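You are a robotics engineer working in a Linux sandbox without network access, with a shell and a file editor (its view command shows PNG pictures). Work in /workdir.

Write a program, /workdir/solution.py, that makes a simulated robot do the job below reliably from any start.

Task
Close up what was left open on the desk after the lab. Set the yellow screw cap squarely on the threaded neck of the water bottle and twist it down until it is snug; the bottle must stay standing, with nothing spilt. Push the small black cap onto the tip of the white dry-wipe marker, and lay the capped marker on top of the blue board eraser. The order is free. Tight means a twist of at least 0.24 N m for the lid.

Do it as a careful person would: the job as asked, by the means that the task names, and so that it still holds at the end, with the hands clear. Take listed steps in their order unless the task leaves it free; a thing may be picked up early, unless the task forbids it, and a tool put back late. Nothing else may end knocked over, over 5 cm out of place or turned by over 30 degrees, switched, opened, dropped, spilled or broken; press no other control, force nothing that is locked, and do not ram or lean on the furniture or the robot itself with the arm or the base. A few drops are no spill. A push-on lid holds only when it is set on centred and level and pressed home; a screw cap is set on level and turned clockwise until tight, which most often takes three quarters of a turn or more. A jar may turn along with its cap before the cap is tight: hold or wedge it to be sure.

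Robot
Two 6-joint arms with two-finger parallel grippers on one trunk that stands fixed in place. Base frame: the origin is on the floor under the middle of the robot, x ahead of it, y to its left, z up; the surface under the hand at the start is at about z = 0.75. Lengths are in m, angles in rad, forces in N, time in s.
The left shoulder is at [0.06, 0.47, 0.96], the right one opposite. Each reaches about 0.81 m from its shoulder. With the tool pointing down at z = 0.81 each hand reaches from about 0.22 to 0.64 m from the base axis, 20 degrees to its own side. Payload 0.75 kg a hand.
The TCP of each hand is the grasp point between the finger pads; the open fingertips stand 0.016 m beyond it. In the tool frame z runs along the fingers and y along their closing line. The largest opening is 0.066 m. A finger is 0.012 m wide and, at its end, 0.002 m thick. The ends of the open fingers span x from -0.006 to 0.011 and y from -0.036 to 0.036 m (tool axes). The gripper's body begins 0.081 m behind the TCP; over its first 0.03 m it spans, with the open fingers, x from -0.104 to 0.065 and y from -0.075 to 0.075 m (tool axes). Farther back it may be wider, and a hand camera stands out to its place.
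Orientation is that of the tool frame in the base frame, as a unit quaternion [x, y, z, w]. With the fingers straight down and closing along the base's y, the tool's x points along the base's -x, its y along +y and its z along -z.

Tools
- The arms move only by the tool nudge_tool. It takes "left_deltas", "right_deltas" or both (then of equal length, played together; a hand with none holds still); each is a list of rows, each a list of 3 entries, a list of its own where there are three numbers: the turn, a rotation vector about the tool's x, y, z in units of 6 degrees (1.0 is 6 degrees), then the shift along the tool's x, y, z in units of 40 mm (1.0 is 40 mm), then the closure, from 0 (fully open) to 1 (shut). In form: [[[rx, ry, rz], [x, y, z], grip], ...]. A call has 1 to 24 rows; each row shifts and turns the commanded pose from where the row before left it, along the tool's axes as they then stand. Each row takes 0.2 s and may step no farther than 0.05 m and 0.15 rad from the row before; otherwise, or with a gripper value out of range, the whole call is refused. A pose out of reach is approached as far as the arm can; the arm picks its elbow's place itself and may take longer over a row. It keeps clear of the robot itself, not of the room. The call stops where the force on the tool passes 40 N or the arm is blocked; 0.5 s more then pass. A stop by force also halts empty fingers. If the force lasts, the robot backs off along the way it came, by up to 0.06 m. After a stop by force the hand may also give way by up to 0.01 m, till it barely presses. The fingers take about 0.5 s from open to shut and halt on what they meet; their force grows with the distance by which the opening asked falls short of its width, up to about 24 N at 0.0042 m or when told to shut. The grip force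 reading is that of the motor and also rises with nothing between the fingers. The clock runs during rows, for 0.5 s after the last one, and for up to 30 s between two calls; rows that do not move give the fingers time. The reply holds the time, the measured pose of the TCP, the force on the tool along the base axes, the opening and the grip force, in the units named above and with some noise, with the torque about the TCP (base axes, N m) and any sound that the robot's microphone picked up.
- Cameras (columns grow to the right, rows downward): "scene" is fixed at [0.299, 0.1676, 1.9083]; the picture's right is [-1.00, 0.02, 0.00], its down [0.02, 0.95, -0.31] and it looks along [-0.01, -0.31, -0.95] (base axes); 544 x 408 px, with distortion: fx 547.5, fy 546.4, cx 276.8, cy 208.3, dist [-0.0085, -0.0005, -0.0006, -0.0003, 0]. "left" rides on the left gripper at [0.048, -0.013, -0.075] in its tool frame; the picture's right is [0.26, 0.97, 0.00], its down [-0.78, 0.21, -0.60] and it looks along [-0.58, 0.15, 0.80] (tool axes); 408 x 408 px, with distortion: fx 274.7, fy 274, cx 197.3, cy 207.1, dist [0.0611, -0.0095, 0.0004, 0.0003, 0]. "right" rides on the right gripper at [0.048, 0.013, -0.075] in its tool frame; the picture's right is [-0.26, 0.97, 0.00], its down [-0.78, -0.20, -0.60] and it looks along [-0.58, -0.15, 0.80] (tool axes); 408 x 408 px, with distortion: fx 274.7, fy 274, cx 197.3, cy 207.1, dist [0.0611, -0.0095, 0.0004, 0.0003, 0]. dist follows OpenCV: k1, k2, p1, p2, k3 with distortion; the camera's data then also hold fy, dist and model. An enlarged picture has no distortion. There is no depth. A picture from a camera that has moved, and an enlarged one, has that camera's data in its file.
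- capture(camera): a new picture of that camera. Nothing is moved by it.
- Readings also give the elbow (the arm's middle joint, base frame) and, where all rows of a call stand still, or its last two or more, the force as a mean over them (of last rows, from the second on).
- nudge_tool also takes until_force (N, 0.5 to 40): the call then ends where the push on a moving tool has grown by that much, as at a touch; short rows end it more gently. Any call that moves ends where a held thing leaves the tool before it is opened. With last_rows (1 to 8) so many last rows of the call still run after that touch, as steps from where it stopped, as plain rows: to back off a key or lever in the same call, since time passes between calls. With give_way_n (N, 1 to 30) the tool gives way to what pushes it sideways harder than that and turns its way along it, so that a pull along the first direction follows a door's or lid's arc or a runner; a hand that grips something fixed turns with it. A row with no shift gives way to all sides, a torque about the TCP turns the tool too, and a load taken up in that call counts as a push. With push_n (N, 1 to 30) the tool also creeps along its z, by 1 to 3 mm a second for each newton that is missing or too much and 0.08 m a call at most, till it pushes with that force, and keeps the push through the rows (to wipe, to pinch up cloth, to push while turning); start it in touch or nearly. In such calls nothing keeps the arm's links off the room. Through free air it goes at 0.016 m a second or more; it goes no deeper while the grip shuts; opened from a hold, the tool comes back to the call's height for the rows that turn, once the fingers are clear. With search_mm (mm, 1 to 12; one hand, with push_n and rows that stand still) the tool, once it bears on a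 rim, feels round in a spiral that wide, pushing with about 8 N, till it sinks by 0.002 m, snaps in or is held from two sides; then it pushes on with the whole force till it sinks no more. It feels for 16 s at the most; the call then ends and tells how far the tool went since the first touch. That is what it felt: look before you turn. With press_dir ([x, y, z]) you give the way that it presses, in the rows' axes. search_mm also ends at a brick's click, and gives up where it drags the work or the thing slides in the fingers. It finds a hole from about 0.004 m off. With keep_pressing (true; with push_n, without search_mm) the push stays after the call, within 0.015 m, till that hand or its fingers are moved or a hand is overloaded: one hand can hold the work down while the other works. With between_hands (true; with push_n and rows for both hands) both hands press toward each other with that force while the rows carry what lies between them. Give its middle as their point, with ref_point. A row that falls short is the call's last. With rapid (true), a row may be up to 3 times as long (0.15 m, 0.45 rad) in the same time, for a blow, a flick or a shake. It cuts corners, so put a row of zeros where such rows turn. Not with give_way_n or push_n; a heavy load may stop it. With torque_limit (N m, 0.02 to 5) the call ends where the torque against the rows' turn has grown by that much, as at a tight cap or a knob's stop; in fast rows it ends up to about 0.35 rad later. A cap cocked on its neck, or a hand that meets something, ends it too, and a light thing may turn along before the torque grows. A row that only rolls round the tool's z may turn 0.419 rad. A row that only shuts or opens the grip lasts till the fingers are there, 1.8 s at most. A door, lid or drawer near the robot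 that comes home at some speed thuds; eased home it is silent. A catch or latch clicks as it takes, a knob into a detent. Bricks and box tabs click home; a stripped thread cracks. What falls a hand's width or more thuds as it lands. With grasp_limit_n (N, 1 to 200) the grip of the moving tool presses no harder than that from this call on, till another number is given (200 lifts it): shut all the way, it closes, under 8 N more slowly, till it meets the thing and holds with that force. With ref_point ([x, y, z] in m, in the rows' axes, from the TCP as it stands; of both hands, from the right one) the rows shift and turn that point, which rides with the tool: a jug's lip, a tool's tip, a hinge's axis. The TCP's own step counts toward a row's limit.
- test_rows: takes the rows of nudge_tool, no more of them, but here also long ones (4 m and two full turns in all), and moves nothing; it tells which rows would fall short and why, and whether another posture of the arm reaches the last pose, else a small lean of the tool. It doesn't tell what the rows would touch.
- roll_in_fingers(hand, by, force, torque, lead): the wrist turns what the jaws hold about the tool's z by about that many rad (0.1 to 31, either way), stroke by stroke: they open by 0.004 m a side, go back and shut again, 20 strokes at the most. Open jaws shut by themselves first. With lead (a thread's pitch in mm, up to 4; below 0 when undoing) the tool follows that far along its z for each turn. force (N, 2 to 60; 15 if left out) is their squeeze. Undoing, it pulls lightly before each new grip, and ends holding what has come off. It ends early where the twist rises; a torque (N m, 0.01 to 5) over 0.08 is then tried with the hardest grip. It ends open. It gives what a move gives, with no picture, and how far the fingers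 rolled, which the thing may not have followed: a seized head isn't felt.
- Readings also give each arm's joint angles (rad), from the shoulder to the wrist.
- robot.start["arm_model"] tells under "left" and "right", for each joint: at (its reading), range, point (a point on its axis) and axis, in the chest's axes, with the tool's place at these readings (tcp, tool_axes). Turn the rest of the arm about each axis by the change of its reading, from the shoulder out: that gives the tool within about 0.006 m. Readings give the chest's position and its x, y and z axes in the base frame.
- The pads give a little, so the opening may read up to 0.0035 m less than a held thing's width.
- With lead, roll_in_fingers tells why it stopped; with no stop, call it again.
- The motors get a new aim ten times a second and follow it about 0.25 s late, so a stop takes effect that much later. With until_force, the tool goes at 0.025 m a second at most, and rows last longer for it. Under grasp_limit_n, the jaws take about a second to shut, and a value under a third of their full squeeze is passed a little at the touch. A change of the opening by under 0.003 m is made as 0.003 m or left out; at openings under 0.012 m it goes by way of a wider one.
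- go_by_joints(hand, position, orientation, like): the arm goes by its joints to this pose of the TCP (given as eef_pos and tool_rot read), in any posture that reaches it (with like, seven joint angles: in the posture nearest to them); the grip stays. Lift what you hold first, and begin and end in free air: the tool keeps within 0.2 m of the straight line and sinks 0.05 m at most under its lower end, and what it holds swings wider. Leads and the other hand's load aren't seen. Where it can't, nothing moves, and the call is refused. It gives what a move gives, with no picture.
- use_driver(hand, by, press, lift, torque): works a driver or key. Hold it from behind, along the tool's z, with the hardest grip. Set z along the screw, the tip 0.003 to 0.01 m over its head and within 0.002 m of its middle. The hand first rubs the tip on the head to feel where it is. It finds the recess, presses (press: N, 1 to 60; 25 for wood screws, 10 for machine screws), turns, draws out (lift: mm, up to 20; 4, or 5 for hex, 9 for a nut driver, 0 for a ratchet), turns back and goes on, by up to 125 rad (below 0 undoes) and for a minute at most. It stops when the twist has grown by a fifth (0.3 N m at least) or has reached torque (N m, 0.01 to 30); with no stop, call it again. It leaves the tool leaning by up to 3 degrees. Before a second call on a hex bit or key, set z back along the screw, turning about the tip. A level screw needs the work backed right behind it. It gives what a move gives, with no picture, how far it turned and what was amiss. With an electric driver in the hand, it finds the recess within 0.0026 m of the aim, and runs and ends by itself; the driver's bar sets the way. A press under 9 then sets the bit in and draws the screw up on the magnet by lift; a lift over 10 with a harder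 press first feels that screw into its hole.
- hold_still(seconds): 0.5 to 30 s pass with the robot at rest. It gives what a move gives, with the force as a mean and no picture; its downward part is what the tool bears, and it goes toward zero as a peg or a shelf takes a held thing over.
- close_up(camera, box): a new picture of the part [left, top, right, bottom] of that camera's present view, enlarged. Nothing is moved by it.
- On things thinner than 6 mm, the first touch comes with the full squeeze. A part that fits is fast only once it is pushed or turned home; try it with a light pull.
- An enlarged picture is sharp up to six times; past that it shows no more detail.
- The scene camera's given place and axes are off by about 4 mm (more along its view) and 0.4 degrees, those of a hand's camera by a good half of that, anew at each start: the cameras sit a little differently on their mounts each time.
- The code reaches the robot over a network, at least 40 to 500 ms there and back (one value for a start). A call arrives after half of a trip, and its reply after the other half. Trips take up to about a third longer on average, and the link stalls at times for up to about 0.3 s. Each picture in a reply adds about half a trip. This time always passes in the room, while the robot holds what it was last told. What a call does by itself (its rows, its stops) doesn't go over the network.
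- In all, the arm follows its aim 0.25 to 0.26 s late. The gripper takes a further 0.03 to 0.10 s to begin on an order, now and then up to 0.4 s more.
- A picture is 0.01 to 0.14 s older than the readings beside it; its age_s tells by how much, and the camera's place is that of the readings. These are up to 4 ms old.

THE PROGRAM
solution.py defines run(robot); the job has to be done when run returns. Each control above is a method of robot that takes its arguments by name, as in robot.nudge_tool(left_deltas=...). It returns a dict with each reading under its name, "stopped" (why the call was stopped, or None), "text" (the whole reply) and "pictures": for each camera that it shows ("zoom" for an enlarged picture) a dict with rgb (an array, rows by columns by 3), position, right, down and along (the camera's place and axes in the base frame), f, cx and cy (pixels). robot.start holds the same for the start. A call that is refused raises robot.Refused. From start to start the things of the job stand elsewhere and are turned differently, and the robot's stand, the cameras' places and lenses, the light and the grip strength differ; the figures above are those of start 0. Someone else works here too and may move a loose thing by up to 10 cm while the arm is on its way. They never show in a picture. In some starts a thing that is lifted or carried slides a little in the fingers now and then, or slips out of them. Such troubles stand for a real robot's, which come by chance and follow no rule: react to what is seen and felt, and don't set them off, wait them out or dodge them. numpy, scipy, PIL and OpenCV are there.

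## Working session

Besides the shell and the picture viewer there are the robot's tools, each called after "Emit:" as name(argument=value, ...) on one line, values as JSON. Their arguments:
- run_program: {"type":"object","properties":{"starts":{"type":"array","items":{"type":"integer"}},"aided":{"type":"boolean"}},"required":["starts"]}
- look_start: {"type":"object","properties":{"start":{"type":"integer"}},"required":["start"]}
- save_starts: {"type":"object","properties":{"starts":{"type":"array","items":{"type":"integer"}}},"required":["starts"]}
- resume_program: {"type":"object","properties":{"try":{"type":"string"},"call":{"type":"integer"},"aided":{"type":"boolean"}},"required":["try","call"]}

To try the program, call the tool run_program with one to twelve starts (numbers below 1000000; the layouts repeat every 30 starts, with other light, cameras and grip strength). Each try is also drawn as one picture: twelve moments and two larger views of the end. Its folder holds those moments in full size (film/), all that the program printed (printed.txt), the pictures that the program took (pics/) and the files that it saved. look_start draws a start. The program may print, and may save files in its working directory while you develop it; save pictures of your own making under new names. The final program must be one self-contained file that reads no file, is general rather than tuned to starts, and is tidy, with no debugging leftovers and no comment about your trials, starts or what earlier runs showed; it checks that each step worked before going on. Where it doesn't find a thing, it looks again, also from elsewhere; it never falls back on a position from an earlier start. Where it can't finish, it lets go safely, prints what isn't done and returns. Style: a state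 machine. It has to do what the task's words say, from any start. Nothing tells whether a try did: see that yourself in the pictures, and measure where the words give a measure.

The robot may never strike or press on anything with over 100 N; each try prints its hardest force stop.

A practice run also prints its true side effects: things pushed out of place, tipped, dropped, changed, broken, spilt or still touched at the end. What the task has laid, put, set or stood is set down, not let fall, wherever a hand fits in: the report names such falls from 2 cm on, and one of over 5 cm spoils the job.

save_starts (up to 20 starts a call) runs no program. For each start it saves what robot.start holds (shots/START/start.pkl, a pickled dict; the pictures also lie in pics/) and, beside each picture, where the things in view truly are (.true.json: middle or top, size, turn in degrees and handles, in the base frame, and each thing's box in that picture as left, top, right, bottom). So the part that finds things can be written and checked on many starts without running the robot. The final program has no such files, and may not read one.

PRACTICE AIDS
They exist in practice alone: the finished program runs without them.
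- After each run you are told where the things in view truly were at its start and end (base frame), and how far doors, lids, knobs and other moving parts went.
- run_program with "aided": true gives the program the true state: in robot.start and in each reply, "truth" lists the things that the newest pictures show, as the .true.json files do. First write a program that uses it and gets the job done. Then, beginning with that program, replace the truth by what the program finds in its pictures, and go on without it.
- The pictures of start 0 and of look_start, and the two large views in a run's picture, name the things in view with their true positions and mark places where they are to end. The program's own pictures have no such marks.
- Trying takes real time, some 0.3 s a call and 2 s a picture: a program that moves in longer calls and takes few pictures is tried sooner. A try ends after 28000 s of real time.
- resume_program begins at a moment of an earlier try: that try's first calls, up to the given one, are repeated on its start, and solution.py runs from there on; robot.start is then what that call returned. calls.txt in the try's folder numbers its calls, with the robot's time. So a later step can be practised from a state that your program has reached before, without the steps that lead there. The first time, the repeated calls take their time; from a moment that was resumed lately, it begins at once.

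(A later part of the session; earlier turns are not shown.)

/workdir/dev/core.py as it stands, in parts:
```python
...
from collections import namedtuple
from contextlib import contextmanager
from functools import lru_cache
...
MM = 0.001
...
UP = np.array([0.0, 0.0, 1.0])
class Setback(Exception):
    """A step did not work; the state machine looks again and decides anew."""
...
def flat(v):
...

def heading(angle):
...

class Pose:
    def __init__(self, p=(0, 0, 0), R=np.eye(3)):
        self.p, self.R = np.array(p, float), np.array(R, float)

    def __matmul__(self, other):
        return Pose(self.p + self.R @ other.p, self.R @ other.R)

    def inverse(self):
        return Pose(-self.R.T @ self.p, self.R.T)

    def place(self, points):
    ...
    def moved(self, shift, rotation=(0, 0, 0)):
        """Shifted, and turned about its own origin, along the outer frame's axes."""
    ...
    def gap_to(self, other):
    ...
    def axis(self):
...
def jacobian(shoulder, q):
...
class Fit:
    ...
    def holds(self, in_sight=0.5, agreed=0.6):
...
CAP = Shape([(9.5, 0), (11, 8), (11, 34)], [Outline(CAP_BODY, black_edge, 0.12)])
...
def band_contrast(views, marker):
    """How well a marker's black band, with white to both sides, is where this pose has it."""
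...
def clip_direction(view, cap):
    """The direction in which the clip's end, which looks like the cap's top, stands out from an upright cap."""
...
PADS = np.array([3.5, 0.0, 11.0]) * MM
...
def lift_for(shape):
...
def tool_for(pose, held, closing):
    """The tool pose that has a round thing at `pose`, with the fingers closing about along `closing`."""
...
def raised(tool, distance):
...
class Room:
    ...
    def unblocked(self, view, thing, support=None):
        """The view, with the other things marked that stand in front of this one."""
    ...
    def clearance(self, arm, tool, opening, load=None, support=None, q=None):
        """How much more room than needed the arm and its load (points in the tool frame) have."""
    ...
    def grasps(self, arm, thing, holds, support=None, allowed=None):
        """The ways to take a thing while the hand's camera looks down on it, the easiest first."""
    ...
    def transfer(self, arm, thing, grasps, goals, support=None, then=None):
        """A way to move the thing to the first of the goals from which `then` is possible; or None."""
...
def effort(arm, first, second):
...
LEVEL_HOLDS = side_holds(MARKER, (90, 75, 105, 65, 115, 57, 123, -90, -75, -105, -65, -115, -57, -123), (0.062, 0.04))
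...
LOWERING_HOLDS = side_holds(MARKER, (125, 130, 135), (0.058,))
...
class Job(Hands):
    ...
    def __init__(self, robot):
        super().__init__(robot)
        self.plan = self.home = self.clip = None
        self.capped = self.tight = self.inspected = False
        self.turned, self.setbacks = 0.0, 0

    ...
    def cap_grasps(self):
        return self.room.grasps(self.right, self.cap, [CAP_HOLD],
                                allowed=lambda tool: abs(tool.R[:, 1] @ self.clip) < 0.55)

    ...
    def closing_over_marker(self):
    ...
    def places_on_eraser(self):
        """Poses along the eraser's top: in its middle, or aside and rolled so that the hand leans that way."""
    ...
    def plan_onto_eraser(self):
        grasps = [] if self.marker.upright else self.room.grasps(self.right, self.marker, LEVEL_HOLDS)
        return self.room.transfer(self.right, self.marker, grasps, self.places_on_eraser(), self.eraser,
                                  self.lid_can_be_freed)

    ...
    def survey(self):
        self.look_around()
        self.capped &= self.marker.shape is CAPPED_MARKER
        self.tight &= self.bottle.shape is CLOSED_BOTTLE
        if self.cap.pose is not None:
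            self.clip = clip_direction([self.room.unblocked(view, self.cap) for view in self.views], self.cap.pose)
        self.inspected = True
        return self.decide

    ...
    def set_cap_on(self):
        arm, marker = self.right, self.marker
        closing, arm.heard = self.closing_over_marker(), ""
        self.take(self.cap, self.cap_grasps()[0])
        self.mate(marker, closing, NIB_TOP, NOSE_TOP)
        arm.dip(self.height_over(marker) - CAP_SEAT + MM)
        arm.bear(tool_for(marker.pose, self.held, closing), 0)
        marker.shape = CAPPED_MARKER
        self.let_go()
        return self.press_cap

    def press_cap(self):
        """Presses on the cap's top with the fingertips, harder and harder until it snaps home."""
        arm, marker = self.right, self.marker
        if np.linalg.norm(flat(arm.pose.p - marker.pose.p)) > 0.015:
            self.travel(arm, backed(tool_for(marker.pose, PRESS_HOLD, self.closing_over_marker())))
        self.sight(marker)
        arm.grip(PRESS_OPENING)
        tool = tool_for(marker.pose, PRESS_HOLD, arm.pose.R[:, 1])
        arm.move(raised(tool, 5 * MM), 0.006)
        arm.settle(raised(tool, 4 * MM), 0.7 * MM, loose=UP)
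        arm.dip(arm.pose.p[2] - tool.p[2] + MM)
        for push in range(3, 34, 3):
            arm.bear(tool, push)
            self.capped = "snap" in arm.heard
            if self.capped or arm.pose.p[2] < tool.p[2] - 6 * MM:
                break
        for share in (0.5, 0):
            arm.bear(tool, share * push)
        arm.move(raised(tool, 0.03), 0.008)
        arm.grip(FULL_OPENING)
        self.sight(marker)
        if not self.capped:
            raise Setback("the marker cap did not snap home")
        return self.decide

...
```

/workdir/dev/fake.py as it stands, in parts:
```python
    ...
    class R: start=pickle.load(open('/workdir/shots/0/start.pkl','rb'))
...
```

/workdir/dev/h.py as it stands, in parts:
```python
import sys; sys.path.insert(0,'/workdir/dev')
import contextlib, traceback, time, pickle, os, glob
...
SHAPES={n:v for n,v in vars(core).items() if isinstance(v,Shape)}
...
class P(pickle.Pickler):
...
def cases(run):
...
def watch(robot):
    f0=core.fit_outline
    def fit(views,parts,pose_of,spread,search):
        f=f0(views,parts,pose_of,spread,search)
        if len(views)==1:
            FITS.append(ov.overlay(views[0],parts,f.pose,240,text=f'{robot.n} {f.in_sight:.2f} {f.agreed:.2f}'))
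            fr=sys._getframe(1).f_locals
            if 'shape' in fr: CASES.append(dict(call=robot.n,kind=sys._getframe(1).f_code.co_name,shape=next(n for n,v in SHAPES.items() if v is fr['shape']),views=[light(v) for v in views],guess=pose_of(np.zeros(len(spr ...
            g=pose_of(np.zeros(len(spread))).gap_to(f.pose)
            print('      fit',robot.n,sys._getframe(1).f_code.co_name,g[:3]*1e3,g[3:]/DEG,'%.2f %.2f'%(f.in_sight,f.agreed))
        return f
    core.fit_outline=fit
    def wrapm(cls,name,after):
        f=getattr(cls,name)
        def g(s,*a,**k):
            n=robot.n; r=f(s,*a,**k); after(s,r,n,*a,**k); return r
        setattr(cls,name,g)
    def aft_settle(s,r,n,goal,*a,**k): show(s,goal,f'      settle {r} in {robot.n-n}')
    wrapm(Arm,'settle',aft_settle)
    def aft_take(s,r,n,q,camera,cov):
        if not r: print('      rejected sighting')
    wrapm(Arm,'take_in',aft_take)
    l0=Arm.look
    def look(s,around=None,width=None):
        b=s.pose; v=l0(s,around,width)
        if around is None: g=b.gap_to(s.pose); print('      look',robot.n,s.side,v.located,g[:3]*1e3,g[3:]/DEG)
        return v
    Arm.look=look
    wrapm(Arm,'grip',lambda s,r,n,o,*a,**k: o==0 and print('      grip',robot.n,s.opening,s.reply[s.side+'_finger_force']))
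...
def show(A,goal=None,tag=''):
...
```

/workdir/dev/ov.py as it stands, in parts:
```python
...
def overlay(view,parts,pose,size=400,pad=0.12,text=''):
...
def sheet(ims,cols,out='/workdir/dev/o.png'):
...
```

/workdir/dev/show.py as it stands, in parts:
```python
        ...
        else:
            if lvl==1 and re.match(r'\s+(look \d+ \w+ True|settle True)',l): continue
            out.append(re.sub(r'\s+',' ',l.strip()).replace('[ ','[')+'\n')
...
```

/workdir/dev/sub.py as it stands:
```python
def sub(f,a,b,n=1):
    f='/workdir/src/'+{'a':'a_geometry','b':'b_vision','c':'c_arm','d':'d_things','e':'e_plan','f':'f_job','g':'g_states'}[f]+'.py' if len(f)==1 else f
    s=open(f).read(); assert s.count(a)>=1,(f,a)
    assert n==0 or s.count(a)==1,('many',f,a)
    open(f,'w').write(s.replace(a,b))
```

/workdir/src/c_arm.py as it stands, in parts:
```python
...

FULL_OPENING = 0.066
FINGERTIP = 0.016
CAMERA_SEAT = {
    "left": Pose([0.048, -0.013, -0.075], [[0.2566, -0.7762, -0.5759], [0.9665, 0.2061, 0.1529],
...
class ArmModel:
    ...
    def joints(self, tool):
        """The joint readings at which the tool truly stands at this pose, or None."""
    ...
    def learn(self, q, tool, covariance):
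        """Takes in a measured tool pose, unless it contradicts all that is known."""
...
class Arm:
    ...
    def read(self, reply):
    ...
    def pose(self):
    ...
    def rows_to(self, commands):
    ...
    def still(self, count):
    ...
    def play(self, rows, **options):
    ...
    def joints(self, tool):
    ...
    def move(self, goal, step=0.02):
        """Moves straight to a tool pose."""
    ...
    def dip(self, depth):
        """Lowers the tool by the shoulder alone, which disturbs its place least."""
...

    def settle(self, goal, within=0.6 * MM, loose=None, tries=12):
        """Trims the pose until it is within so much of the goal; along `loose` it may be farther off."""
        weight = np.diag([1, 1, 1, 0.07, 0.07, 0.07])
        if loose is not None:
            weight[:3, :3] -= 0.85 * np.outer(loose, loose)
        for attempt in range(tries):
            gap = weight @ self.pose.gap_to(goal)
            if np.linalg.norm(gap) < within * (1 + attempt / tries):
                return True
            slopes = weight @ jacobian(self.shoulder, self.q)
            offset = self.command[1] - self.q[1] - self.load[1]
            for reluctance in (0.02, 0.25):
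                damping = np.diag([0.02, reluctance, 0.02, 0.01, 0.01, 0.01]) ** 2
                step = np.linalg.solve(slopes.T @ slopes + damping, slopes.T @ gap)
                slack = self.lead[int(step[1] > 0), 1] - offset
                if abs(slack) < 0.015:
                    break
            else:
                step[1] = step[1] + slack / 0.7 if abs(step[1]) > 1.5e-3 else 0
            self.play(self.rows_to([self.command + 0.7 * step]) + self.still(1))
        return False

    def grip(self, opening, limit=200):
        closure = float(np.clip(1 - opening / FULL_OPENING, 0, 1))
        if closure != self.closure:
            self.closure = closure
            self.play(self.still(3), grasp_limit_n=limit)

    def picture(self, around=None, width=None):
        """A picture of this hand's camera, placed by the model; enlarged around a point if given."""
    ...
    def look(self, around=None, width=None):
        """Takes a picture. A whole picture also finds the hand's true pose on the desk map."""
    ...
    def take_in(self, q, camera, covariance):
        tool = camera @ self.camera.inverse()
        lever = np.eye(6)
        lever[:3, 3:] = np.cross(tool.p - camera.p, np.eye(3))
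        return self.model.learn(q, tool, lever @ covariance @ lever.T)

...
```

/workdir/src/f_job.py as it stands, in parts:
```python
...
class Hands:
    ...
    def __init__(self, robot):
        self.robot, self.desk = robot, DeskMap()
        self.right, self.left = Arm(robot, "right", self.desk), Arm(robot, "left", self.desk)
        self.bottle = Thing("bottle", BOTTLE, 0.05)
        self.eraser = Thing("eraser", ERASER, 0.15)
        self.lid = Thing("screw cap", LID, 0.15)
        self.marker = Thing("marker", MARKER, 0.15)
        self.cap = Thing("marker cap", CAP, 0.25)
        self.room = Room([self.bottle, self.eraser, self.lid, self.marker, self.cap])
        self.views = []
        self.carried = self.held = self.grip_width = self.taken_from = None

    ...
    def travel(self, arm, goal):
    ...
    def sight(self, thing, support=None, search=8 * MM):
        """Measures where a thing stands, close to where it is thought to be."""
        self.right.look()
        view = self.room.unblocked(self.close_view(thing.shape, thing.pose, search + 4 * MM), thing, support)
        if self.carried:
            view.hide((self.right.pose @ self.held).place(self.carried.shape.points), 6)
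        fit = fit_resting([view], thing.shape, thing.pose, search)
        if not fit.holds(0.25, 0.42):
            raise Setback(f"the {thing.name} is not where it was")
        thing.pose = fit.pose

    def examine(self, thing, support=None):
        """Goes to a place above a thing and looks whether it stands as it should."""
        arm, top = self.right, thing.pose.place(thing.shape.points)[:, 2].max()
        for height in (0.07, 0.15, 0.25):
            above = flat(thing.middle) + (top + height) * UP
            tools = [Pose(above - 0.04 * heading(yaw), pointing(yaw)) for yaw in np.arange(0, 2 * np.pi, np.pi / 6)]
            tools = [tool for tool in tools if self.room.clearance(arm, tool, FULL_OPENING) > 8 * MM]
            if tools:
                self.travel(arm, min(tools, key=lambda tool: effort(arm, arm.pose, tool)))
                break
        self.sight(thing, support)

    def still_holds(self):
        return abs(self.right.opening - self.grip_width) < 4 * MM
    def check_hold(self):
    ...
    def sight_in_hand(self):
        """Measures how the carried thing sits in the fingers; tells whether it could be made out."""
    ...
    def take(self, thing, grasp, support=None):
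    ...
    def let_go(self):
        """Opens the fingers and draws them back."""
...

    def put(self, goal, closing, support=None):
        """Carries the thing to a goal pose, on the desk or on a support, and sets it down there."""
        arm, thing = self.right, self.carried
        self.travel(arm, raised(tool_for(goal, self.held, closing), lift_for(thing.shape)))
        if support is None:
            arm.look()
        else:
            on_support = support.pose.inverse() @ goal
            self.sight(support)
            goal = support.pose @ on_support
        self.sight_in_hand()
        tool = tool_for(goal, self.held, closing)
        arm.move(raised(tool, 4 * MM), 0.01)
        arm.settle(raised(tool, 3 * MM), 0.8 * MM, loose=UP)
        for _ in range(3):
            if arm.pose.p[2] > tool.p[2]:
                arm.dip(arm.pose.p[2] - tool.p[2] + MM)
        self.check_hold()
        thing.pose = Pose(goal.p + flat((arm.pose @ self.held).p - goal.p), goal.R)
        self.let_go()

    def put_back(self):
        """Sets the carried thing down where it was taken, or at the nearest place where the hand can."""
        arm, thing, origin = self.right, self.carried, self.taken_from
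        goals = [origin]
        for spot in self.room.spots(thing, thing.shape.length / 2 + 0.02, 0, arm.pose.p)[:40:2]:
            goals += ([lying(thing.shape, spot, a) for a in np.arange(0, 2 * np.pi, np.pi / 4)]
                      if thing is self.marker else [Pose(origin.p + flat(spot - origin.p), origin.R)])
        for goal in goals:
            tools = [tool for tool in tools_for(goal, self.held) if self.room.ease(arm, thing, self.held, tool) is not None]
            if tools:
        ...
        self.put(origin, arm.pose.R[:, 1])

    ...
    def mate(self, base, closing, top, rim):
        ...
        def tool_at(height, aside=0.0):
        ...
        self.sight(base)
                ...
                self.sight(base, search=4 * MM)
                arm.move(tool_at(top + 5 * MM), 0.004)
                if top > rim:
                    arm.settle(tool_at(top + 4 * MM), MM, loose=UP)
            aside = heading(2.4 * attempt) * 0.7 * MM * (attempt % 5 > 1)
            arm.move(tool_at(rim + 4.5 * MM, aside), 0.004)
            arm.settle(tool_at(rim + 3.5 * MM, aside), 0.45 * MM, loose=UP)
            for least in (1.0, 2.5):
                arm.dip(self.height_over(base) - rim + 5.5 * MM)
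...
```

```bash
cd /workdir; cat > /tmp/e2.py <<'EOF'
import sys; sys.path.insert(0,'/workdir/dev')
from sub import sub
sub('f','BOTTLE, 0.05)','BOTTLE, 0.06)'); sub('f','ERASER, 0.15)','ERASER, 0.2)'); sub('f','LID, 0.15)','LID, 0.25)')
sub('f','MARKER, 0.15)','MARKER, 0.3)'); sub('f','CAP, 0.25)','CAP, 0.45)')
# ---- settle / hover
s=open('/workdir/src/c_arm.py').read()
a=s.index('    def settle('); b=s.index('    def grip(')
s=s[:a]+'''    def settle(self, goal, within, weight=POSE_WEIGHT, tries=12):
        """Trims the pose until its weighted gap to the goal is within so much."""
        for attempt in range(tries):
            gap = weight @ self.pose.gap_to(goal)
            if np.linalg.norm(gap) < within * (1 + attempt / tries):
                return True
            slopes = weight @ jacobian(self.shoulder, self.q)
            offset = self.command[1] - self.q[1] - self.load[1]
            for reluctance in (0.02, 0.25):
                damping = np.diag([0.02, reluctance, 0.02, 0.01, 0.01, 0.01]) ** 2
                step = np.linalg.solve(slopes.T @ slopes + damping, slopes.T @ gap)
                slack = self.lead[int(step[1] > 0), 1] - offset
                if abs(slack) < 0.015:
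                    break
            else:
                step[1] = step[1] + slack / 0.7 if abs(step[1]) > 1.5e-3 else 0
            self.play(self.rows_to([self.command + 0.7 * step]) + self.still(1))
        return False

    def hover(self, goal, height, within, point=(0, 0, 0), tries=12):
        """Comes to rest about so far above the goal, where a dip takes this point of the tool to its place."""
        arc = jacobian(self.shoulder, self.joints(goal))[:, 1]
        arc = arc / arc[2]
        weight = POSE_WEIGHT @ lever(goal.R @ point) @ (np.eye(6) - np.outer(arc, np.eye(6)[2]))
        above = goal.moved(height * arc[:3], height * arc[3:])
        for attempt in range(tries):
            gap = self.pose.gap_to(above)
            if attempt == 0 or not -4 * MM < gap[2] < height - 1.5 * MM:
                self.move(above, 0.005)
                continue
            if np.linalg.norm(weight @ gap) < within * (1 + attempt / tries):
                return True
            slopes = np.vstack([weight, 0.07 * np.eye(6)[2]]) @ jacobian(self.shoulder, self.q) * [1, 0, 1, 1, 1, 1]
            step = np.linalg.solve(slopes.T @ slopes + 0.01 ** 2 * np.eye(6), slopes.T @ np.r_[weight @ gap, 0.07 * gap[2]])
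            command = self.command + 0.7 * step
            command[1] = self.q[1] + self.lead[:, 1].mean() + self.load[1]
            self.play(self.rows_to([command]) + self.still(1))
        return False

'''+s[b:]
s=s.replace('''        tool = camera @ self.camera.inverse()
        lever = np.eye(6)
        lever[:3, 3:] = np.cross(tool.p - camera.p, np.eye(3))
        return self.model.learn(q, tool, lever @ covariance @ lever.T)''','''        tool = camera @ self.camera.inverse()
        carry = lever(tool.p - camera.p)
        return self.model.learn(q, tool, carry @ covariance @ carry.T)''')
s=s.replace('''FULL_OPENING = 0.066
''','''FULL_OPENING = 0.066
POSE_WEIGHT = np.diag([1, 1, 1, 0.07, 0.07, 0.07])
''')
open('/workdir/src/c_arm.py','w').write(s)
sub('a','''class Pose:
''','''def lever(offset):
    """Turns a small shift and turn at one point into those at another point so far off."""
    return np.block([[np.eye(3), np.cross(offset, np.eye(3))], [np.zeros((3, 3)), np.eye(3)]])


class Pose:
''')
# ---- job
sub('f','''        if not fit.holds(0.25, 0.42):
            raise''','''        is_lying_marker = thing is self.marker and not thing.upright
        if not fit.holds(0.25, 0.42) or (is_lying_marker and band_contrast([view], fit.pose) < 0.25):
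            raise''')
s=open('/workdir/src/f_job.py').read()
a=s.index('    def put(self'); b=s.index('    def put_back')
s=s[:a]+'''    def sight_past_load(self, support, over):
        """Looks at a support from beside the tool pose `over` it, where the carried thing would hide it."""
        arm, load = self.right, self.held.place(self.carried.shape.points)
        stops = [over.moved(aside * support.pose.R[:, 1] + height * UP)
                 for height in (0.01, 0.06, 0.15) for aside in (0.05, -0.05)]
        stops = [stop for stop in stops if self.room.clearance(arm, stop, arm.opening, load) > 5 * MM]
        for stop in sorted(stops[:2], key=lambda stop: effort(arm, arm.pose, stop)):
            self.travel(arm, stop)
            with suppress(Setback):
                return self.sight(support)
        if stops:
            raise Setback(f"the {support.name} is not where it was")

    def put(self, goal, closing, support=None):
        """Carries the thing to a goal pose, on the desk or on a support, and sets it down there."""
        arm, thing, lift = self.right, self.carried, lift_for(self.carried.shape)
        if support is not None:
            on_support = support.pose.inverse() @ goal
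            self.sight_past_load(support, raised(tool_for(goal, self.held, closing), lift))
            goal = support.pose @ on_support
        self.travel(arm, raised(tool_for(goal, self.held, closing), lift))
        arm.look()
        self.sight_in_hand()
        tool = tool_for(goal, self.held, closing)
        if self.room.clearance(arm, tool, arm.opening, None, support, arm.joints(tool)) < -4 * MM:
            raise Setback(f"the {thing.name} has slid too far in the fingers")
        arm.hover(tool, 4 * MM, 0.8 * MM, self.held.p if goal.axis[2] > 0.9 else PADS)
        for _ in range(3):
            if arm.pose.p[2] > tool.p[2]:
                arm.dip(arm.pose.p[2] - tool.p[2] + MM)
        self.check_hold()
        thing.pose = Pose(goal.p + flat((arm.pose @ self.held).p - goal.p), goal.R)
        self.let_go()

'''+s[b:]
s=s.replace('''                arm.move(tool_at(top + 5 * MM), 0.004)
                if top > rim:
                    arm.settle(tool_at(top + 4 * MM), MM, loose=UP)
            aside = heading(2.4 * attempt) * 0.7 * MM * (attempt % 5 > 1)
            arm.move(tool_at(rim + 4.5 * MM, aside), 0.004)
            arm.settle(tool_at(rim + 3.5 * MM, aside), 0.45 * MM, loose=UP)
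''','''                if top > rim:
                    arm.hover(tool_at(top), 4 * MM, MM, self.held.p)
            aside = heading(2.4 * attempt) * 0.7 * MM * (attempt % 5 > 1)
            arm.hover(tool_at(rim - MM, aside), 5 * MM, 0.45 * MM, self.held.p)
''')
open('/workdir/src/f_job.py','w').write(s)
sub('a','from contextlib import contextmanager','from contextlib import contextmanager, suppress')
sub('g','''        arm.move(raised(tool, 5 * MM), 0.006)
        arm.settle(raised(tool, 4 * MM), 0.7 * MM, loose=UP)
''','''        arm.hover(tool, 4 * MM, 0.7 * MM)
''')
sub('g','''        if self.cap.pose is not None:
            self.clip = clip_direction([self.room.unblocked(view, self.cap) for view in self.views], self.cap.pose)
''','''        self.clip = None
''')
sub('g','''allowed=lambda tool: abs(tool.R[:, 1] @ self.clip) < 0.55)''','''allowed=lambda tool: self.clip is None or abs(tool.R[:, 1] @ self.clip) < 0.55)''')
sub('g','''        arm, marker = self.right, self.marker
        closing, arm.heard = self.closing_over_marker(), ""
        self.take(self.cap, self.cap_grasps()[0])
''','''        arm, marker = self.right, self.marker
        self.clip = clip_direction(self.examine(self.cap), self.cap.pose)
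        closing, grasps, arm.heard = self.closing_over_marker(), self.cap_grasps(), ""
        if not grasps:
            return self.decide
        self.take(self.cap, grasps[0])
        if self.grip_width > 2 * CAP.radius + 0.3 * MM:
            raise Setback("the fingers hold the marker cap by its clip")
''')
sub('f','''        thing.pose = fit.pose

''','''        thing.pose = fit.pose
        return view

''')
sub('f','''                break
        self.sight(thing, support)
''','''                break
        return self.sight(thing, support)
''')
sub('f','''"""Measures where a thing stands, close to where it is thought to be."""''','''"""Measures where a thing stands, close to where it is thought to be; gives the picture."""''')
sub('g','''        grasps = [] if self.marker.upright else self.room.grasps(self.right, self.marker, LEVEL_HOLDS)
        return self.room.transfer(self.right, self.marker, grasps, self.places_on_eraser()''','''        grasps = self.room.grasps(self.right, self.marker, LOWERING_HOLDS if self.marker.upright else LEVEL_HOLDS)
        return self.room.transfer(self.right, self.marker, grasps, self.places_on_eraser()''')
sub('/workdir/dev/h.py','''    wrapm(Arm,'settle',aft_settle)
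''','''    wrapm(Arm,'settle',aft_settle)
    wrapm(Arm,'hover',lambda s,r,n,goal,*a,**k: show(s,goal,f'      hover {r} in {robot.n-n}'))
''')
sub('/workdir/dev/show.py','settle True','settle True|hover True')
EOF
python3 /tmp/e2.py; bash dev/build.sh; cat solution.py; cat dev/fake.py dev/t_plan.py
```

```text
import sys; sys.path.insert(0,'/workdir/dev')
from h import *
run=harness(Verbose)
from core import *
import pickle,time
np.set_printoptions(precision=2,suppress=True,linewidth=200)
from lay import layouts
def fake_job(s):
    class R: start=pickle.load(open('/workdir/shots/0/start.pkl','rb'))
    J=Job(R); T=layouts()[s]; sh=np.array([.035,-.035]) if s==5 else np.zeros(2)
    J.bottle.pose=standing(BOTTLE,T['water bottle']['centre']); J.eraser.pose=standing(ERASER,T['board eraser']['centre'],T['board eraser']['yaw']*DEG)
    J.lid.pose=standing(LID,sh+[.24,-.311]); J.cap.pose=standing(CAP,sh+[.383,-.128]); J.marker.pose=lying(MARKER,sh+[.541,-.073],45*DEG)
    P=Grid.points(0.75); x,y=P[:,0]-sh[0],P[:,1]-sh[1]
    bare=(x-y>0.365)&(x+y<0.67)&(P[:,0]>0.18)&(y>-0.5)&~((x-y>0.745)&(x+y<0.05)&(x+y>-0.165))&(np.hypot(x-.55,y+.48)>.07)
    J.room.bare=cv2.distanceTransform(bare.reshape(Grid.SIZE[::-1]).astype(np.uint8),cv2.DIST_L2,5)*Grid.CELL
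    import core; core.clip_direction=lambda v,c:heading(-45*DEG)
    return J
def desc(J,t,arm=None):
    q=joints_for((arm or J.right).shoulder,t); return 'p%s lean%.0f az%.0f q%s'%(t.p.round(3).tolist(),angle_between(t.axis,-UP)/DEG,azimuth(t.axis)/DEG,q[2:].round(1))
from fake import *
import sys,os
def sim(s):
    J=fake_job(s); J.clip=heading(-45*DEG); J.left.q=joints_for(J.left.shoulder,LEFT_ASIDE); out=[]; T=time.time()
    for i in range(14):
        t=time.time(); st=J.decide(); st=None if st.__name__ in ("survey","finish") else st; dt=time.time()-t
        if st is None: break
        n=st.__name__; p=J.plan; d=''
        if isinstance(p,Transfer):
            if p.thing is J.bottle: J.home=J.home or J.bottle.pose; d=str(p.goal.p[:2].round(2).tolist())
            p.thing.pose=p.goal
            if V: d+=desc(J,p.grasp.tool)+' -> '+desc(J,p.tool)+'\n'
        elif n=='set_cap_on': J.cap.pose=None; J.marker.shape=CAPPED_MARKER; J.capped=True
        elif n=='steady_bottle':
            J.home=J.home or J.bottle.pose; J.lid.pose=None; J.tight=True; J.bottle.shape=CLOSED_BOTTLE; d=desc(J,p.tool,J.left)[23:]
        out.append(n[:9]+d+('(%.0fs)'%dt if dt>2 else ''))
    ok=J.marker_is_laid() and J.tight and np.linalg.norm(J.bottle.pose.p-J.home.p)<0.04
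    print(s,'OK' if ok else 'FAIL',' '.join(out),'%.0fs'%(time.time()-T),flush=True)
V=bool(os.environ.get("V"))
for s in [int(a) for a in sys.argv[1:]] or range(30): sim(s)
```

Emit:
run_program(starts=[0,1,4,5,6,7], aided=true)

```text
start 0: the program ran to its end; ended at 678 s after 392 calls; force stops 0; side effects: none; picture: runs/020_start0/film.png
truly, at the start (base frame, m): dry-wipe marker middle [0.541, -0.073, 0.758], turned -45.0 degrees; board eraser middle [0.289, -0.225, 0.764], turned 99.0 degrees; water bottle middle [0.316, -0.365, 0.856], turned -38.0 degrees; microphone mute key middle [0.264, -0.539, 0.925], slid to -0.0 (shut 0.0, open 0.002); microphone head middle [0.264, -0.539, 0.87], turned to -0.0 degrees (shut 0.0, open 35.0); lid middle [0.241, -0.311, 0.756], turned -45.0 degrees
truly, at the end (base frame, m): dry-wipe marker middle [0.29, -0.235, 0.787], turned 10.0 degrees; board eraser middle [0.289, -0.226, 0.764], turned 99.0 degrees; water bottle middle [0.317, -0.368, 0.856], turned -74.0 degrees; lid middle [0.317, -0.368, 0.96], turned 62.0 degrees; microphone mute key middle [0.264, -0.539, 0.925], slid to -0.0 (shut 0.0, open 0.002); microphone head middle [0.264, -0.539, 0.87], turned to -0.0 degrees (shut 0.0, open 35.0); marker cap middle [0.28, -0.181, 0.788], turned -170.0 degrees; kit leaflet middle [0.386, -0.442, 0.751], its own corners [[0.296, -0.453, 0.75], [0.366, -0.531, 0.751], [0.476, -0.432, 0.75], [0.406, -0.354, 0.75]], 100% lying open; desk microphone middle [0.264, -0.539, 0.8], turned -45.0 degrees; phone home key middle [0.504, -0.433, 0.761], slid to -0.0 (shut 0.0, open 0.002); monitor screen middle [0.565, -0.657, 1.033], turned to -0.0 degrees (shut 0.0, open 15.0)
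truly, parts that move: microphone mute key slides from 0 (shut) to 2 (open) mm: -0 at the start, -0 to -0 on the way, -0 at the end; microphone head turns from 0 (shut) to 35 (open) degrees: -0 at the start, -0 to -0 on the way, -0 at the end; monitor screen turns from 0 (shut) to 15 (open) degrees: -0 at the start, -0 to -0 on the way, -0 at the end; phone home key slides from 0 (shut) to 2 (open) mm: -0 at the start, -0 to -0 on the way, -0 at the end; top left desk drawer slides from 0 (shut) to 400 (open) mm: 0 at the start, 0 to 0 on the way, 0 at the end; middle left desk drawer slides from 0 (shut) to 400 (open) mm: 0 at the start, 0 to 0 on the way, 0 at the end; top right desk drawer slides from 0 (shut) to 400 (open) mm: 0 at the start, 0 to 0 on the way, 0 at the end; middle right desk drawer slides from 0 (shut) to 400 (open) mm: 0 at the start, 0 to 0 on the way, 0 at the end

start 1: the program ran to its end; ended at 929 s after 584 calls; force stops 0; side effects: none; picture: runs/020_start1/film.png
truly, at the start (base frame, m): dry-wipe marker middle [0.541, -0.073, 0.758], turned -45.0 degrees; board eraser middle [0.41, -0.243, 0.764], turned 61.0 degrees; water bottle middle [0.307, -0.205, 0.856], turned -25.0 degrees; microphone mute key middle [0.264, -0.54, 0.925], slid to -0.0 (shut 0.0, open 0.002); monitor screen middle [0.565, -0.657, 1.033], turned to -0.0 degrees (shut 0.0, open 15.0); microphone head middle [0.264, -0.54, 0.87], turned to -0.0 degrees (shut 0.0, open 35.0); kit leaflet middle [0.386, -0.443, 0.751], its own corners [[0.296, -0.453, 0.75], [0.366, -0.531, 0.751], [0.476, -0.432, 0.75], [0.406, -0.354, 0.75]], 100% lying open; phone home key middle [0.503, -0.433, 0.761], slid to -0.0 (shut 0.0, open 0.002);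 microphone cord middle [0.398, -0.617, 0.781]; pen middle [0.534, -0.489, 0.765], turned -42.0 degrees; desk microphone middle [0.264, -0.54, 0.8], turned -45.0 degrees; mobile phone middle [0.55, -0.479, 0.755], turned -45.0 degrees; lid middle [0.24, -0.311, 0.756], turned -45.0 degrees; white bottle cap middle [0.301, -0.654, 0.76], turned -45.0 degrees; sticky note middle [0.728, -0.459, 0.866], turned -45.0 degrees; paper scrap middle [0.38, -0.663, 0.751], its own corners [[0.349, -0.644, 0.751], [0.374, -0.698, 0.751], [0.41, -0.681, 0.751], [0.385, -0.627, 0.75]], 100% lying open
truly, at the end (base frame, m): dry-wipe marker middle [0.552, -0.28, 0.811], turned 12.0 degrees; board eraser middle [0.41, -0.243, 0.764], turned 61.0 degrees; water bottle middle [0.307, -0.205, 0.856], turned -25.0 degrees; lid middle [0.24, -0.311, 0.756], turned -45.0 degrees; marker cap middle [0.553, -0.28, 0.867], turned 9.0 degrees; microphone mute key middle [0.264, -0.54, 0.925], slid to -0.0 (shut 0.0, open 0.002); microphone head middle [0.264, -0.54, 0.87], turned to -0.0 degrees (shut 0.0, open 35.0)
truly, parts that move: microphone mute key slides from 0 (shut) to 2 (open) mm: -0 at the start, -0 to -0 on the way, -0 at the end; monitor screen turns from 0 (shut) to 15 (open) degrees: -0 at the start, -0 to -0 on the way, -0 at the end; microphone head turns from 0 (shut) to 35 (open) degrees: -0 at the start, -0 to -0 on the way, -0 at the end; phone home key slides from 0 (shut) to 2 (open) mm: -0 at the start, -0 to -0 on the way, -0 at the end; top left desk drawer slides from 0 (shut) to 400 (open) mm: 0 at the start, 0 to 0 on the way, 0 at the end; middle left desk drawer slides from 0 (shut) to 400 (open) mm: 0 at the start, 0 to 0 on the way, 0 at the end

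start 4: the program ran to its end; ended at 636 s after 375 calls; force stops 0; side effects: none; picture: runs/020_start4/film.png
truly, at the start (base frame, m): dry-wipe marker middle [0.541, -0.073, 0.758], turned -45.0 degrees; board eraser middle [0.326, -0.247, 0.764], turned 71.0 degrees; water bottle middle [0.265, -0.399, 0.856], turned -95.0 degrees; microphone mute key middle [0.264, -0.539, 0.925], slid to -0.0 (shut 0.0, open 0.002); microphone head middle [0.264, -0.539, 0.87], turned to -0.0 degrees (shut 0.0, open 35.0); monitor screen middle [0.565, -0.657, 1.033], turned to -0.0 degrees (shut 0.0, open 15.0); desk microphone middle [0.264, -0.539, 0.8], turned -45.0 degrees; kit leaflet middle [0.386, -0.442, 0.751], its own corners [[0.296, -0.453, 0.75], [0.366, -0.531, 0.751], [0.476, -0.432, 0.75], [0.406, -0.354, 0.75]], 100% lying open; phone home key middle [0.504, -0.433, 0.761], slid to -0.0 (shut 0.0, open 0.002); microphone cord middle [0.398, -0.617, 0.781]
truly, at the end (base frame, m): dry-wipe marker middle [0.52, -0.204, 0.811], turned 56.0 degrees; board eraser middle [0.326, -0.247, 0.764], turned 71.0 degrees; water bottle middle [0.265, -0.399, 0.856], turned -95.0 degrees; marker cap middle [0.519, -0.205, 0.867], turned -121.0 degrees; lid middle [0.241, -0.311, 0.756], turned -45.0 degrees; microphone head middle [0.264, -0.539, 0.87], turned to -0.0 degrees (shut 0.0, open 35.0)
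truly, parts that move: microphone mute key slides from 0 (shut) to 2 (open) mm: -0 at the start, -0 to -0 on the way, -0 at the end; microphone head turns from 0 (shut) to 35 (open) degrees: -0 at the start, -0 to -0 on the way, -0 at the end; monitor screen turns from 0 (shut) to 15 (open) degrees: -0 at the start, -0 to -0 on the way, -0 at the end; phone home key slides from 0 (shut) to 2 (open) mm: -0 at the start, -0 to -0 on the way, -0 at the end; top left desk drawer slides from 0 (shut) to 400 (open) mm: 0 at the start, 0 to 0 on the way, 0 at the end; middle left desk drawer slides from 0 (shut) to 400 (open) mm: 0 at the start, 0 to 0 on the way, 0 at the end; blue car rear right wheel turns from 0 (shut) to 360 (open) degrees: 2.1 at the start, 2.1 to 2.1 on the way, 2.1 at the end

start 5: the program ran to its end; ended at 607 s after 460 calls; force stops 0; side effects: none; picture: runs/020_start5/film.png
truly, at the start (base frame, m): dry-wipe marker middle [0.576, -0.108, 0.758], turned -45.0 degrees; board eraser middle [0.317, -0.208, 0.764], turned -30.0 degrees; water bottle middle [0.402, -0.335, 0.856], turned -14.0 degrees; microphone mute key middle [0.299, -0.575, 0.925], slid to -0.0 (shut 0.0, open 0.002); microphone head middle [0.299, -0.575, 0.87], turned to -0.0 degrees (shut 0.0, open 35.0); monitor screen middle [0.601, -0.692, 1.033], turned to -0.0 degrees (shut 0.0, open 15.0); lid middle [0.276, -0.346, 0.756], turned -45.0 degrees; kit leaflet middle [0.422, -0.478, 0.751], its own corners [[0.332, -0.488, 0.75], [0.402, -0.566, 0.751], [0.512, -0.467, 0.75], [0.441, -0.389, 0.75]], 100% lying open; desk microphone middle [0.299, -0.575, 0.8], turned -45.0 degrees; phone home key middle [0.539, -0.468, 0.761], slid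 to -0.0 (shut 0.0, open 0.002); pen middle [0.569, -0.524, 0.765], turned -42.0 degrees; microphone cord middle [0.433, -0.652, 0.781]; marker cap middle [0.418, -0.163, 0.767], turned -45.0 degrees
truly, at the end (base frame, m): dry-wipe marker middle [0.317, -0.209, 0.787], turned 61.0 degrees; board eraser middle [0.317, -0.208, 0.764], turned -30.0 degrees; water bottle middle [0.404, -0.336, 0.856], turned -15.0 degrees; lid middle [0.404, -0.336, 0.96], turned -106.0 degrees; marker cap middle [0.269, -0.181, 0.787], turned 61.0 degrees; microphone head middle [0.299, -0.575, 0.87], turned to -0.0 degrees (shut 0.0, open 35.0); kit leaflet middle [0.422, -0.478, 0.751], its own corners [[0.332, -0.488, 0.75], [0.402, -0.566, 0.751], [0.512, -0.467, 0.75], [0.441, -0.389, 0.75]], 100% lying open; desk microphone middle [0.299, -0.575, 0.8], turned -45.0 degrees
truly, parts that move: microphone mute key slides from 0 (shut) to 2 (open) mm: -0 at the start, -0 to -0 on the way, -0 at the end; microphone head turns from 0 (shut) to 35 (open) degrees: -0 at the start, -0 to -0 on the way, -0 at the end; monitor screen turns from 0 (shut) to 15 (open) degrees: -0 at the start, -0 to -0 on the way, -0 at the end; phone home key slides from 0 (shut) to 2 (open) mm: -0 at the start, -0 to -0 on the way, -0 at the end; top left desk drawer slides from 0 (shut) to 400 (open) mm: 0 at the start, 0 to 0 on the way, 0 at the end; middle left desk drawer slides from 0 (shut) to 400 (open) mm: 0 at the start, 0 to 0 on the way, 0 at the end

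start 6: the program ran to its end; ended at 809 s after 518 calls; force stops 0; side effects: none; picture: runs/020_start6/film.png
truly, at the start (base frame, m): dry-wipe marker middle [0.541, -0.073, 0.758], turned -45.0 degrees; board eraser middle [0.462, -0.257, 0.764], turned -30.0 degrees; water bottle middle [0.366, -0.3, 0.856], turned -138.0 degrees; microphone mute key middle [0.264, -0.54, 0.925], slid to -0.0 (shut 0.0, open 0.002); microphone head middle [0.264, -0.54, 0.87], turned to -0.0 degrees (shut 0.0, open 35.0); monitor screen middle [0.565, -0.657, 1.033], turned to -0.0 degrees (shut 0.0, open 15.0); kit leaflet middle [0.386, -0.443, 0.751], its own corners [[0.296, -0.453, 0.75], [0.366, -0.531, 0.751], [0.476, -0.432, 0.75], [0.406, -0.354, 0.75]], 100% lying open; phone home key middle [0.503, -0.433, 0.761], slid to -0.0 (shut 0.0, open 0.002); desk microphone middle [0.264, -0.54, 0.8], turned -45.0 degrees; microphone cord middle [0.398, -0.617, 0.781]; pen middle [0.534, -0.489, 0.765], turned -42.0 degrees; lid middle [0.24, -0.311, 0.756], turned -45.0 degrees; mobile phone middle [0.55, -0.479, 0.755], turned -45.0 degrees; white bottle cap middle [0.301, -0.654, 0.76], turned -45.0 degrees; paper scrap middle [0.38, -0.663, 0.751], its own corners [[0.349, -0.644, 0.751], [0.374, -0.698, 0.751], [0.41, -0.681, 0.751], [0.385, -0.627, 0.75]], 100% lying open; sticky note middle [0.728, -0.459, 0.866], turned -45.0 degrees
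truly, at the end (base frame, m): dry-wipe marker middle [0.441, -0.145, 0.811], turned -96.0 degrees; board eraser middle [0.462, -0.257, 0.764], turned -30.0 degrees; water bottle middle [0.366, -0.3, 0.856], turned -138.0 degrees; marker cap middle [0.441, -0.146, 0.867], turned -117.0 degrees; lid middle [0.24, -0.311, 0.756], turned -45.0 degrees; microphone mute key middle [0.264, -0.54, 0.925], slid to -0.0 (shut 0.0, open 0.002); microphone head middle [0.264, -0.54, 0.87], turned to -0.0 degrees (shut 0.0, open 35.0)
truly, parts that move: microphone mute key slides from 0 (shut) to 2 (open) mm: -0 at the start, -0 to -0 on the way, -0 at the end; microphone head turns from 0 (shut) to 35 (open) degrees: -0 at the start, -0 to -0 on the way, -0 at the end; monitor screen turns from 0 (shut) to 15 (open) degrees: -0 at the start, -0 to -0 on the way, -0 at the end; phone home key slides from 0 (shut) to 2 (open) mm: -0 at the start, -0 to -0 on the way, -0 at the end; top left desk drawer slides from 0 (shut) to 400 (open) mm: 0 at the start, 0 to 0 on the way, 0 at the end; middle left desk drawer slides from 0 (shut) to 400 (open) mm: 0 at the start, 0 to 0 on the way, 0 at the end

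start 7: the program ran to its end; ended at 795 s after 573 calls; force stops 0; side effects: none; picture: runs/020_start7/film.png
truly, at the start (base frame, m): dry-wipe marker middle [0.541, -0.073, 0.758], turned -45.0 degrees; board eraser middle [0.424, -0.214, 0.764], turned -174.0 degrees; water bottle middle [0.256, -0.218, 0.856], turned 108.0 degrees; microphone mute key middle [0.264, -0.54, 0.925], slid to -0.0 (shut 0.0, open 0.002); monitor screen middle [0.565, -0.657, 1.033], turned to -0.0 degrees (shut 0.0, open 15.0); microphone head middle [0.264, -0.54, 0.87], turned to -0.0 degrees (shut 0.0, open 35.0); kit leaflet middle [0.386, -0.443, 0.751], its own corners [[0.296, -0.453, 0.75], [0.366, -0.531, 0.751], [0.476, -0.432, 0.75], [0.406, -0.354, 0.75]], 100% lying open; microphone cord middle [0.398, -0.617, 0.781]; desk microphone middle [0.264, -0.54, 0.8], turned -45.0 degrees; phone home key middle [0.503, -0.433, 0.761], slid to -0.0 (shut 0.0, open 0.002); pen middle [0.534, -0.489, 0.765], turned -42.0 degrees; mobile phone middle [0.55, -0.479, 0.755], turned -45.0 degrees; white bottle cap middle [0.301, -0.654, 0.76], turned -45.0 degrees; lid middle [0.24, -0.311, 0.756], turned -45.0 degrees
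truly, at the end (base frame, m): dry-wipe marker middle [0.423, -0.208, 0.787], turned -88.0 degrees; board eraser middle [0.424, -0.214, 0.764], turned -174.0 degrees; water bottle middle [0.257, -0.219, 0.856], turned 104.0 degrees; lid middle [0.257, -0.219, 0.96], turned 74.0 degrees; marker cap middle [0.478, -0.202, 0.787], turned -83.0 degrees; microphone mute key middle [0.264, -0.54, 0.925], slid to -0.0 (shut 0.0, open 0.002); microphone head middle [0.264, -0.54, 0.87], turned to -0.0 degrees (shut 0.0, open 35.0); kit leaflet middle [0.386, -0.443, 0.751], its own corners [[0.296, -0.453, 0.75], [0.366, -0.531, 0.751], [0.476, -0.432, 0.75], [0.406, -0.354, 0.75]], 100% lying open; desk microphone middle [0.264, -0.54, 0.8], turned -45.0 degrees; pen middle [0.534, -0.489, 0.765], turned -42.0 degrees
truly, parts that move: microphone mute key slides from 0 (shut) to 2 (open) mm: -0 at the start, -0 to -0 on the way, -0 at the end; monitor screen turns from 0 (shut) to 15 (open) degrees: -0 at the start, -0 to -0 on the way, -0 at the end; microphone head turns from 0 (shut) to 35 (open) degrees: -0 at the start, -0 to -0 on the way, -0 at the end; phone home key slides from 0 (shut) to 2 (open) mm: -0 at the start, -0 to -0 on the way, -0 at the end; top left desk drawer slides from 0 (shut) to 400 (open) mm: 0 at the start, 0 to 0 on the way, 0 at the end; middle left desk drawer slides from 0 (shut) to 400 (open) mm: 0 at the start, 0 to 0 on the way, 0 at the end
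```

```bash
cd /workdir; python3 dev/show.py 020
```

```text
## 020_start0 ['== end call 392 t 677.8 real 2636']
start@0 survey@8 lay_down@16 stand_up@49 set_cap_on@76 press_cap@127 
   [! 142 None ['heard: snap']] lay_on_eraser@148 
   [lay_on_eraser: the eraser is not where it was] recover@167 survey@183 lay_on_eraser@192 shift_bottle@226 
   [! 242 stopped in row 5 (right hand): the held thing left the tool; the commanded pose is now the measured one ['stopped in row 5 (right hand): the held thing left the tool; the commanded pose is now the measured one']] 
   [shift_bottle: the right arm was stopped: stopped in row 5 (right hand): the held thing left the tool; the commanded pose is now the measured one] recover@242 survey@245 steady_bottle@254 
   [steady_bottle: the bottle is not where it was] recover@257 survey@257 steady_bottle@265 set_lid_on@285 screw_lid@313 shift_bottle@355 survey@382 finish@391 end@392
## 020_start1 ['== end call 584 t 928.5 real 1391']
start@0 survey@4 lay_down@12 stand_up@40 set_cap_on@69 press_cap@145 
   [! 159 None ['heard: snap']] lay_on_eraser@165 
   [lay_on_eraser: the eraser is not where it was] recover@186 survey@197 lay_on_eraser@206 
   [lay_on_eraser: the eraser is not where it was] recover@234 survey@245 lay_on_eraser@254 
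   [lay_on_eraser: the eraser is not where it was] recover@275 survey@287 lay_on_eraser@296 
   [lay_on_eraser: the eraser is not where it was] recover@325 survey@340 lay_on_eraser@349 
   [lay_on_eraser: the eraser is not where it was] recover@370 survey@385 lay_on_eraser@394 
   [lay_on_eraser: the eraser is not where it was] recover@419 survey@431 lay_on_eraser@440 
   [lay_on_eraser: the eraser is not where it was] recover@466 survey@481 lay_on_eraser@490 
   [lay_on_eraser: the eraser is not where it was] recover@511 survey@522 lay_on_eraser@533 
   [lay_on_eraser: the eraser is not where it was] recover@564 survey@575 end@584
## 020_start4 ['== end call 375 t 635.9 real 999']
start@0 survey@6 lay_down@14 stand_up@40 set_cap_on@66 press_cap@105 
   [! 118 None ['heard: snap']] lay_on_eraser@124 
   [lay_on_eraser: the marker is not where it was] recover@132 survey@132 lay_on_eraser@141 
   [lay_on_eraser: the marker is not where it was] recover@148 survey@148 lay_on_eraser@157 
   [lay_on_eraser: the eraser is not where it was] recover@182 survey@193 lay_on_eraser@202 
   [lay_on_eraser: the eraser is not where it was] recover@221 survey@234 lay_on_eraser@243 
   [lay_on_eraser: the marker is not where it was] recover@250 survey@250 lay_on_eraser@259 
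   [lay_on_eraser: the marker is not where it was] recover@266 survey@266 lay_on_eraser@275 
   [lay_on_eraser: the marker is not where it was] recover@282 survey@282 lay_on_eraser@291 
   [lay_on_eraser: the eraser is not where it was] recover@312 survey@325 lay_on_eraser@334 
   [lay_on_eraser: the eraser is not where it was] recover@353 survey@366 end@375
## 020_start5 ['== end call 460 t 607.1 real 1059']
start@0 survey@8 lay_down@16 
   [lay_down: the marker is not where it was] recover@23 survey@23 lay_down@33 
   [lay_down: the marker is not where it was] recover@40 survey@40 lay_down@50 
   [lay_down: the marker is not where it was] recover@54 survey@54 lay_down@63 stand_up@101 set_cap_on@133 press_cap@176 
   [! 195 None ['heard: snap']] lay_on_eraser@201 
   [lay_on_eraser: the eraser is not where it was] recover@226 survey@239 lay_on_eraser@249 shift_bottle@283 steady_bottle@309 set_lid_on@329 screw_lid@373 shift_bottle@418 survey@450 finish@459 end@460
## 020_start6 ['== end call 518 t 809.1 real 1220']
start@0 survey@6 lay_down@14 stand_up@52 set_cap_on@84 press_cap@128 
   [! 140 None ['heard: snap']] lay_on_eraser@146 
   [lay_on_eraser: the eraser is not where it was] recover@165 survey@176 lay_on_eraser@185 
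   [lay_on_eraser: the eraser is not where it was] recover@202 survey@216 lay_on_eraser@225 
   [lay_on_eraser: the eraser is not where it was] recover@241 survey@257 lay_on_eraser@266 
   [lay_on_eraser: the eraser is not where it was] recover@282 survey@296 lay_on_eraser@305 
   [lay_on_eraser: the eraser is not where it was] recover@330 survey@343 lay_on_eraser@352 
   [lay_on_eraser: the eraser is not where it was] recover@372 survey@381 lay_on_eraser@390 
   [lay_on_eraser: the eraser is not where it was] recover@411 survey@423 lay_on_eraser@432 
   [lay_on_eraser: the eraser is not where it was] recover@452 survey@464 lay_on_eraser@473 
   [lay_on_eraser: the eraser is not where it was] recover@495 survey@509 end@518
## 020_start7 ['== end call 573 t 794.1 real 1315']
start@0 survey@6 lay_down@14 stand_up@48 set_cap_on@75 
   [set_cap_on: the fingers hold the marker cap by its clip] recover@96 survey@107 set_cap_on@116 
   [set_cap_on: the fingers hold the marker cap by its clip] recover@137 survey@148 set_cap_on@157 
   [set_cap_on: the fingers hold the marker cap by its clip] recover@173 survey@183 set_cap_on@192 
   [set_cap_on: the fingers hold the marker cap by its clip] recover@208 survey@222 set_cap_on@231 
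   [set_cap_on: the fingers hold the marker cap by its clip] recover@247 survey@259 set_cap_on@268 
   [set_cap_on: the fingers hold the marker cap by its clip] recover@284 survey@293 set_cap_on@302 press_cap@342 
   [! 352 None ['heard: snap']] lay_on_eraser@358 
   [lay_on_eraser: the marker is not where it was] recover@393 survey@393 shift_bottle@403 steady_bottle@437 set_lid_on@464 screw_lid@502 shift_bottle@545 end@573
```

```bash
cd /workdir/dev; cat ov.py; cat > t_g.py <<'EOF'
"""sheet of chosen close-view fits: t_g.py RUNS SHAPE KIND [max]"""
from h import *
ims=[]
for run in sys.argv[1].split(','):
  for d in sorted(glob.glob(f'/workdir/runs/{run}*/cases.pkl')):
    r=d.split('/')[-2]; n=0
    for c in cases(r):
        if c['shape'] and re.fullmatch(sys.argv[2],c['shape']) if (re:=__import__('re')) else 0:
            if c['kind']!=sys.argv[3] or not eval(sys.argv[5] if len(sys.argv)>5 else '1',dict(c=c,f=c['fit'],np=np)): continue
            n+=1
            if n>int(sys.argv[4]): break
            f=c['fit']; ims.append(ov.overlay(c['views'][0],SHAPES[c['shape']].parts,f.pose,300,text=f"{r[9:]}@{c['call']} {f.in_sight:.2f} {f.agreed:.2f}"))
ov.sheet(ims,5,'/workdir/dev/o.png')
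EOF
python3 t_g.py 020 ERASER fit_resting 3
```

```text
import sys; sys.path.insert(0,'/workdir/dev')
from core import *
import pickle
def overlay(view,parts,pose,size=400,pad=0.12,text=''):
    pts=np.vstack([view.project(pose.place(p.body)) for p in parts]); pts=np.clip(pts,0,view.size[0]); lo,hi=pts.min(0),pts.max(0); c=(lo+hi)/2; h=max((hi-lo).max()*(0.5+pad),8)
    s=size/(2*h); M=np.array([[s,0,size/2-s*c[0]],[0,s,size/2-s*c[1]]])
    im=cv2.warpAffine(view.rgb,M,(size,size),flags=cv2.INTER_CUBIC)
    for part in parts:
        p,n=part.edges(view,pose)
        if not len(p): continue
        k=view.shows(pose.place(p))
        u=view.project(pose.place(p))
        step=max(1,int(len(u)/70))
        for a in (u[k]@M[:,:2].T+M[:,2])[::step]: cv2.circle(im,(int(a[0]*16),int(a[1]*16)),16,(255,0,255),-1,cv2.LINE_AA,4)
    cv2.putText(im,text,(3,14),0,0.45,(255,0,0),1); return im
def sheet(ims,cols,out='/workdir/dev/o.png'):
    ims=list(ims); ims+= [np.zeros_like(ims[0])]*(-len(ims)%cols)
    cv2.imwrite(out,np.vstack([np.hstack(ims[i:i+cols]) for i in range(0,len(ims),cols)])[...,::-1])
```

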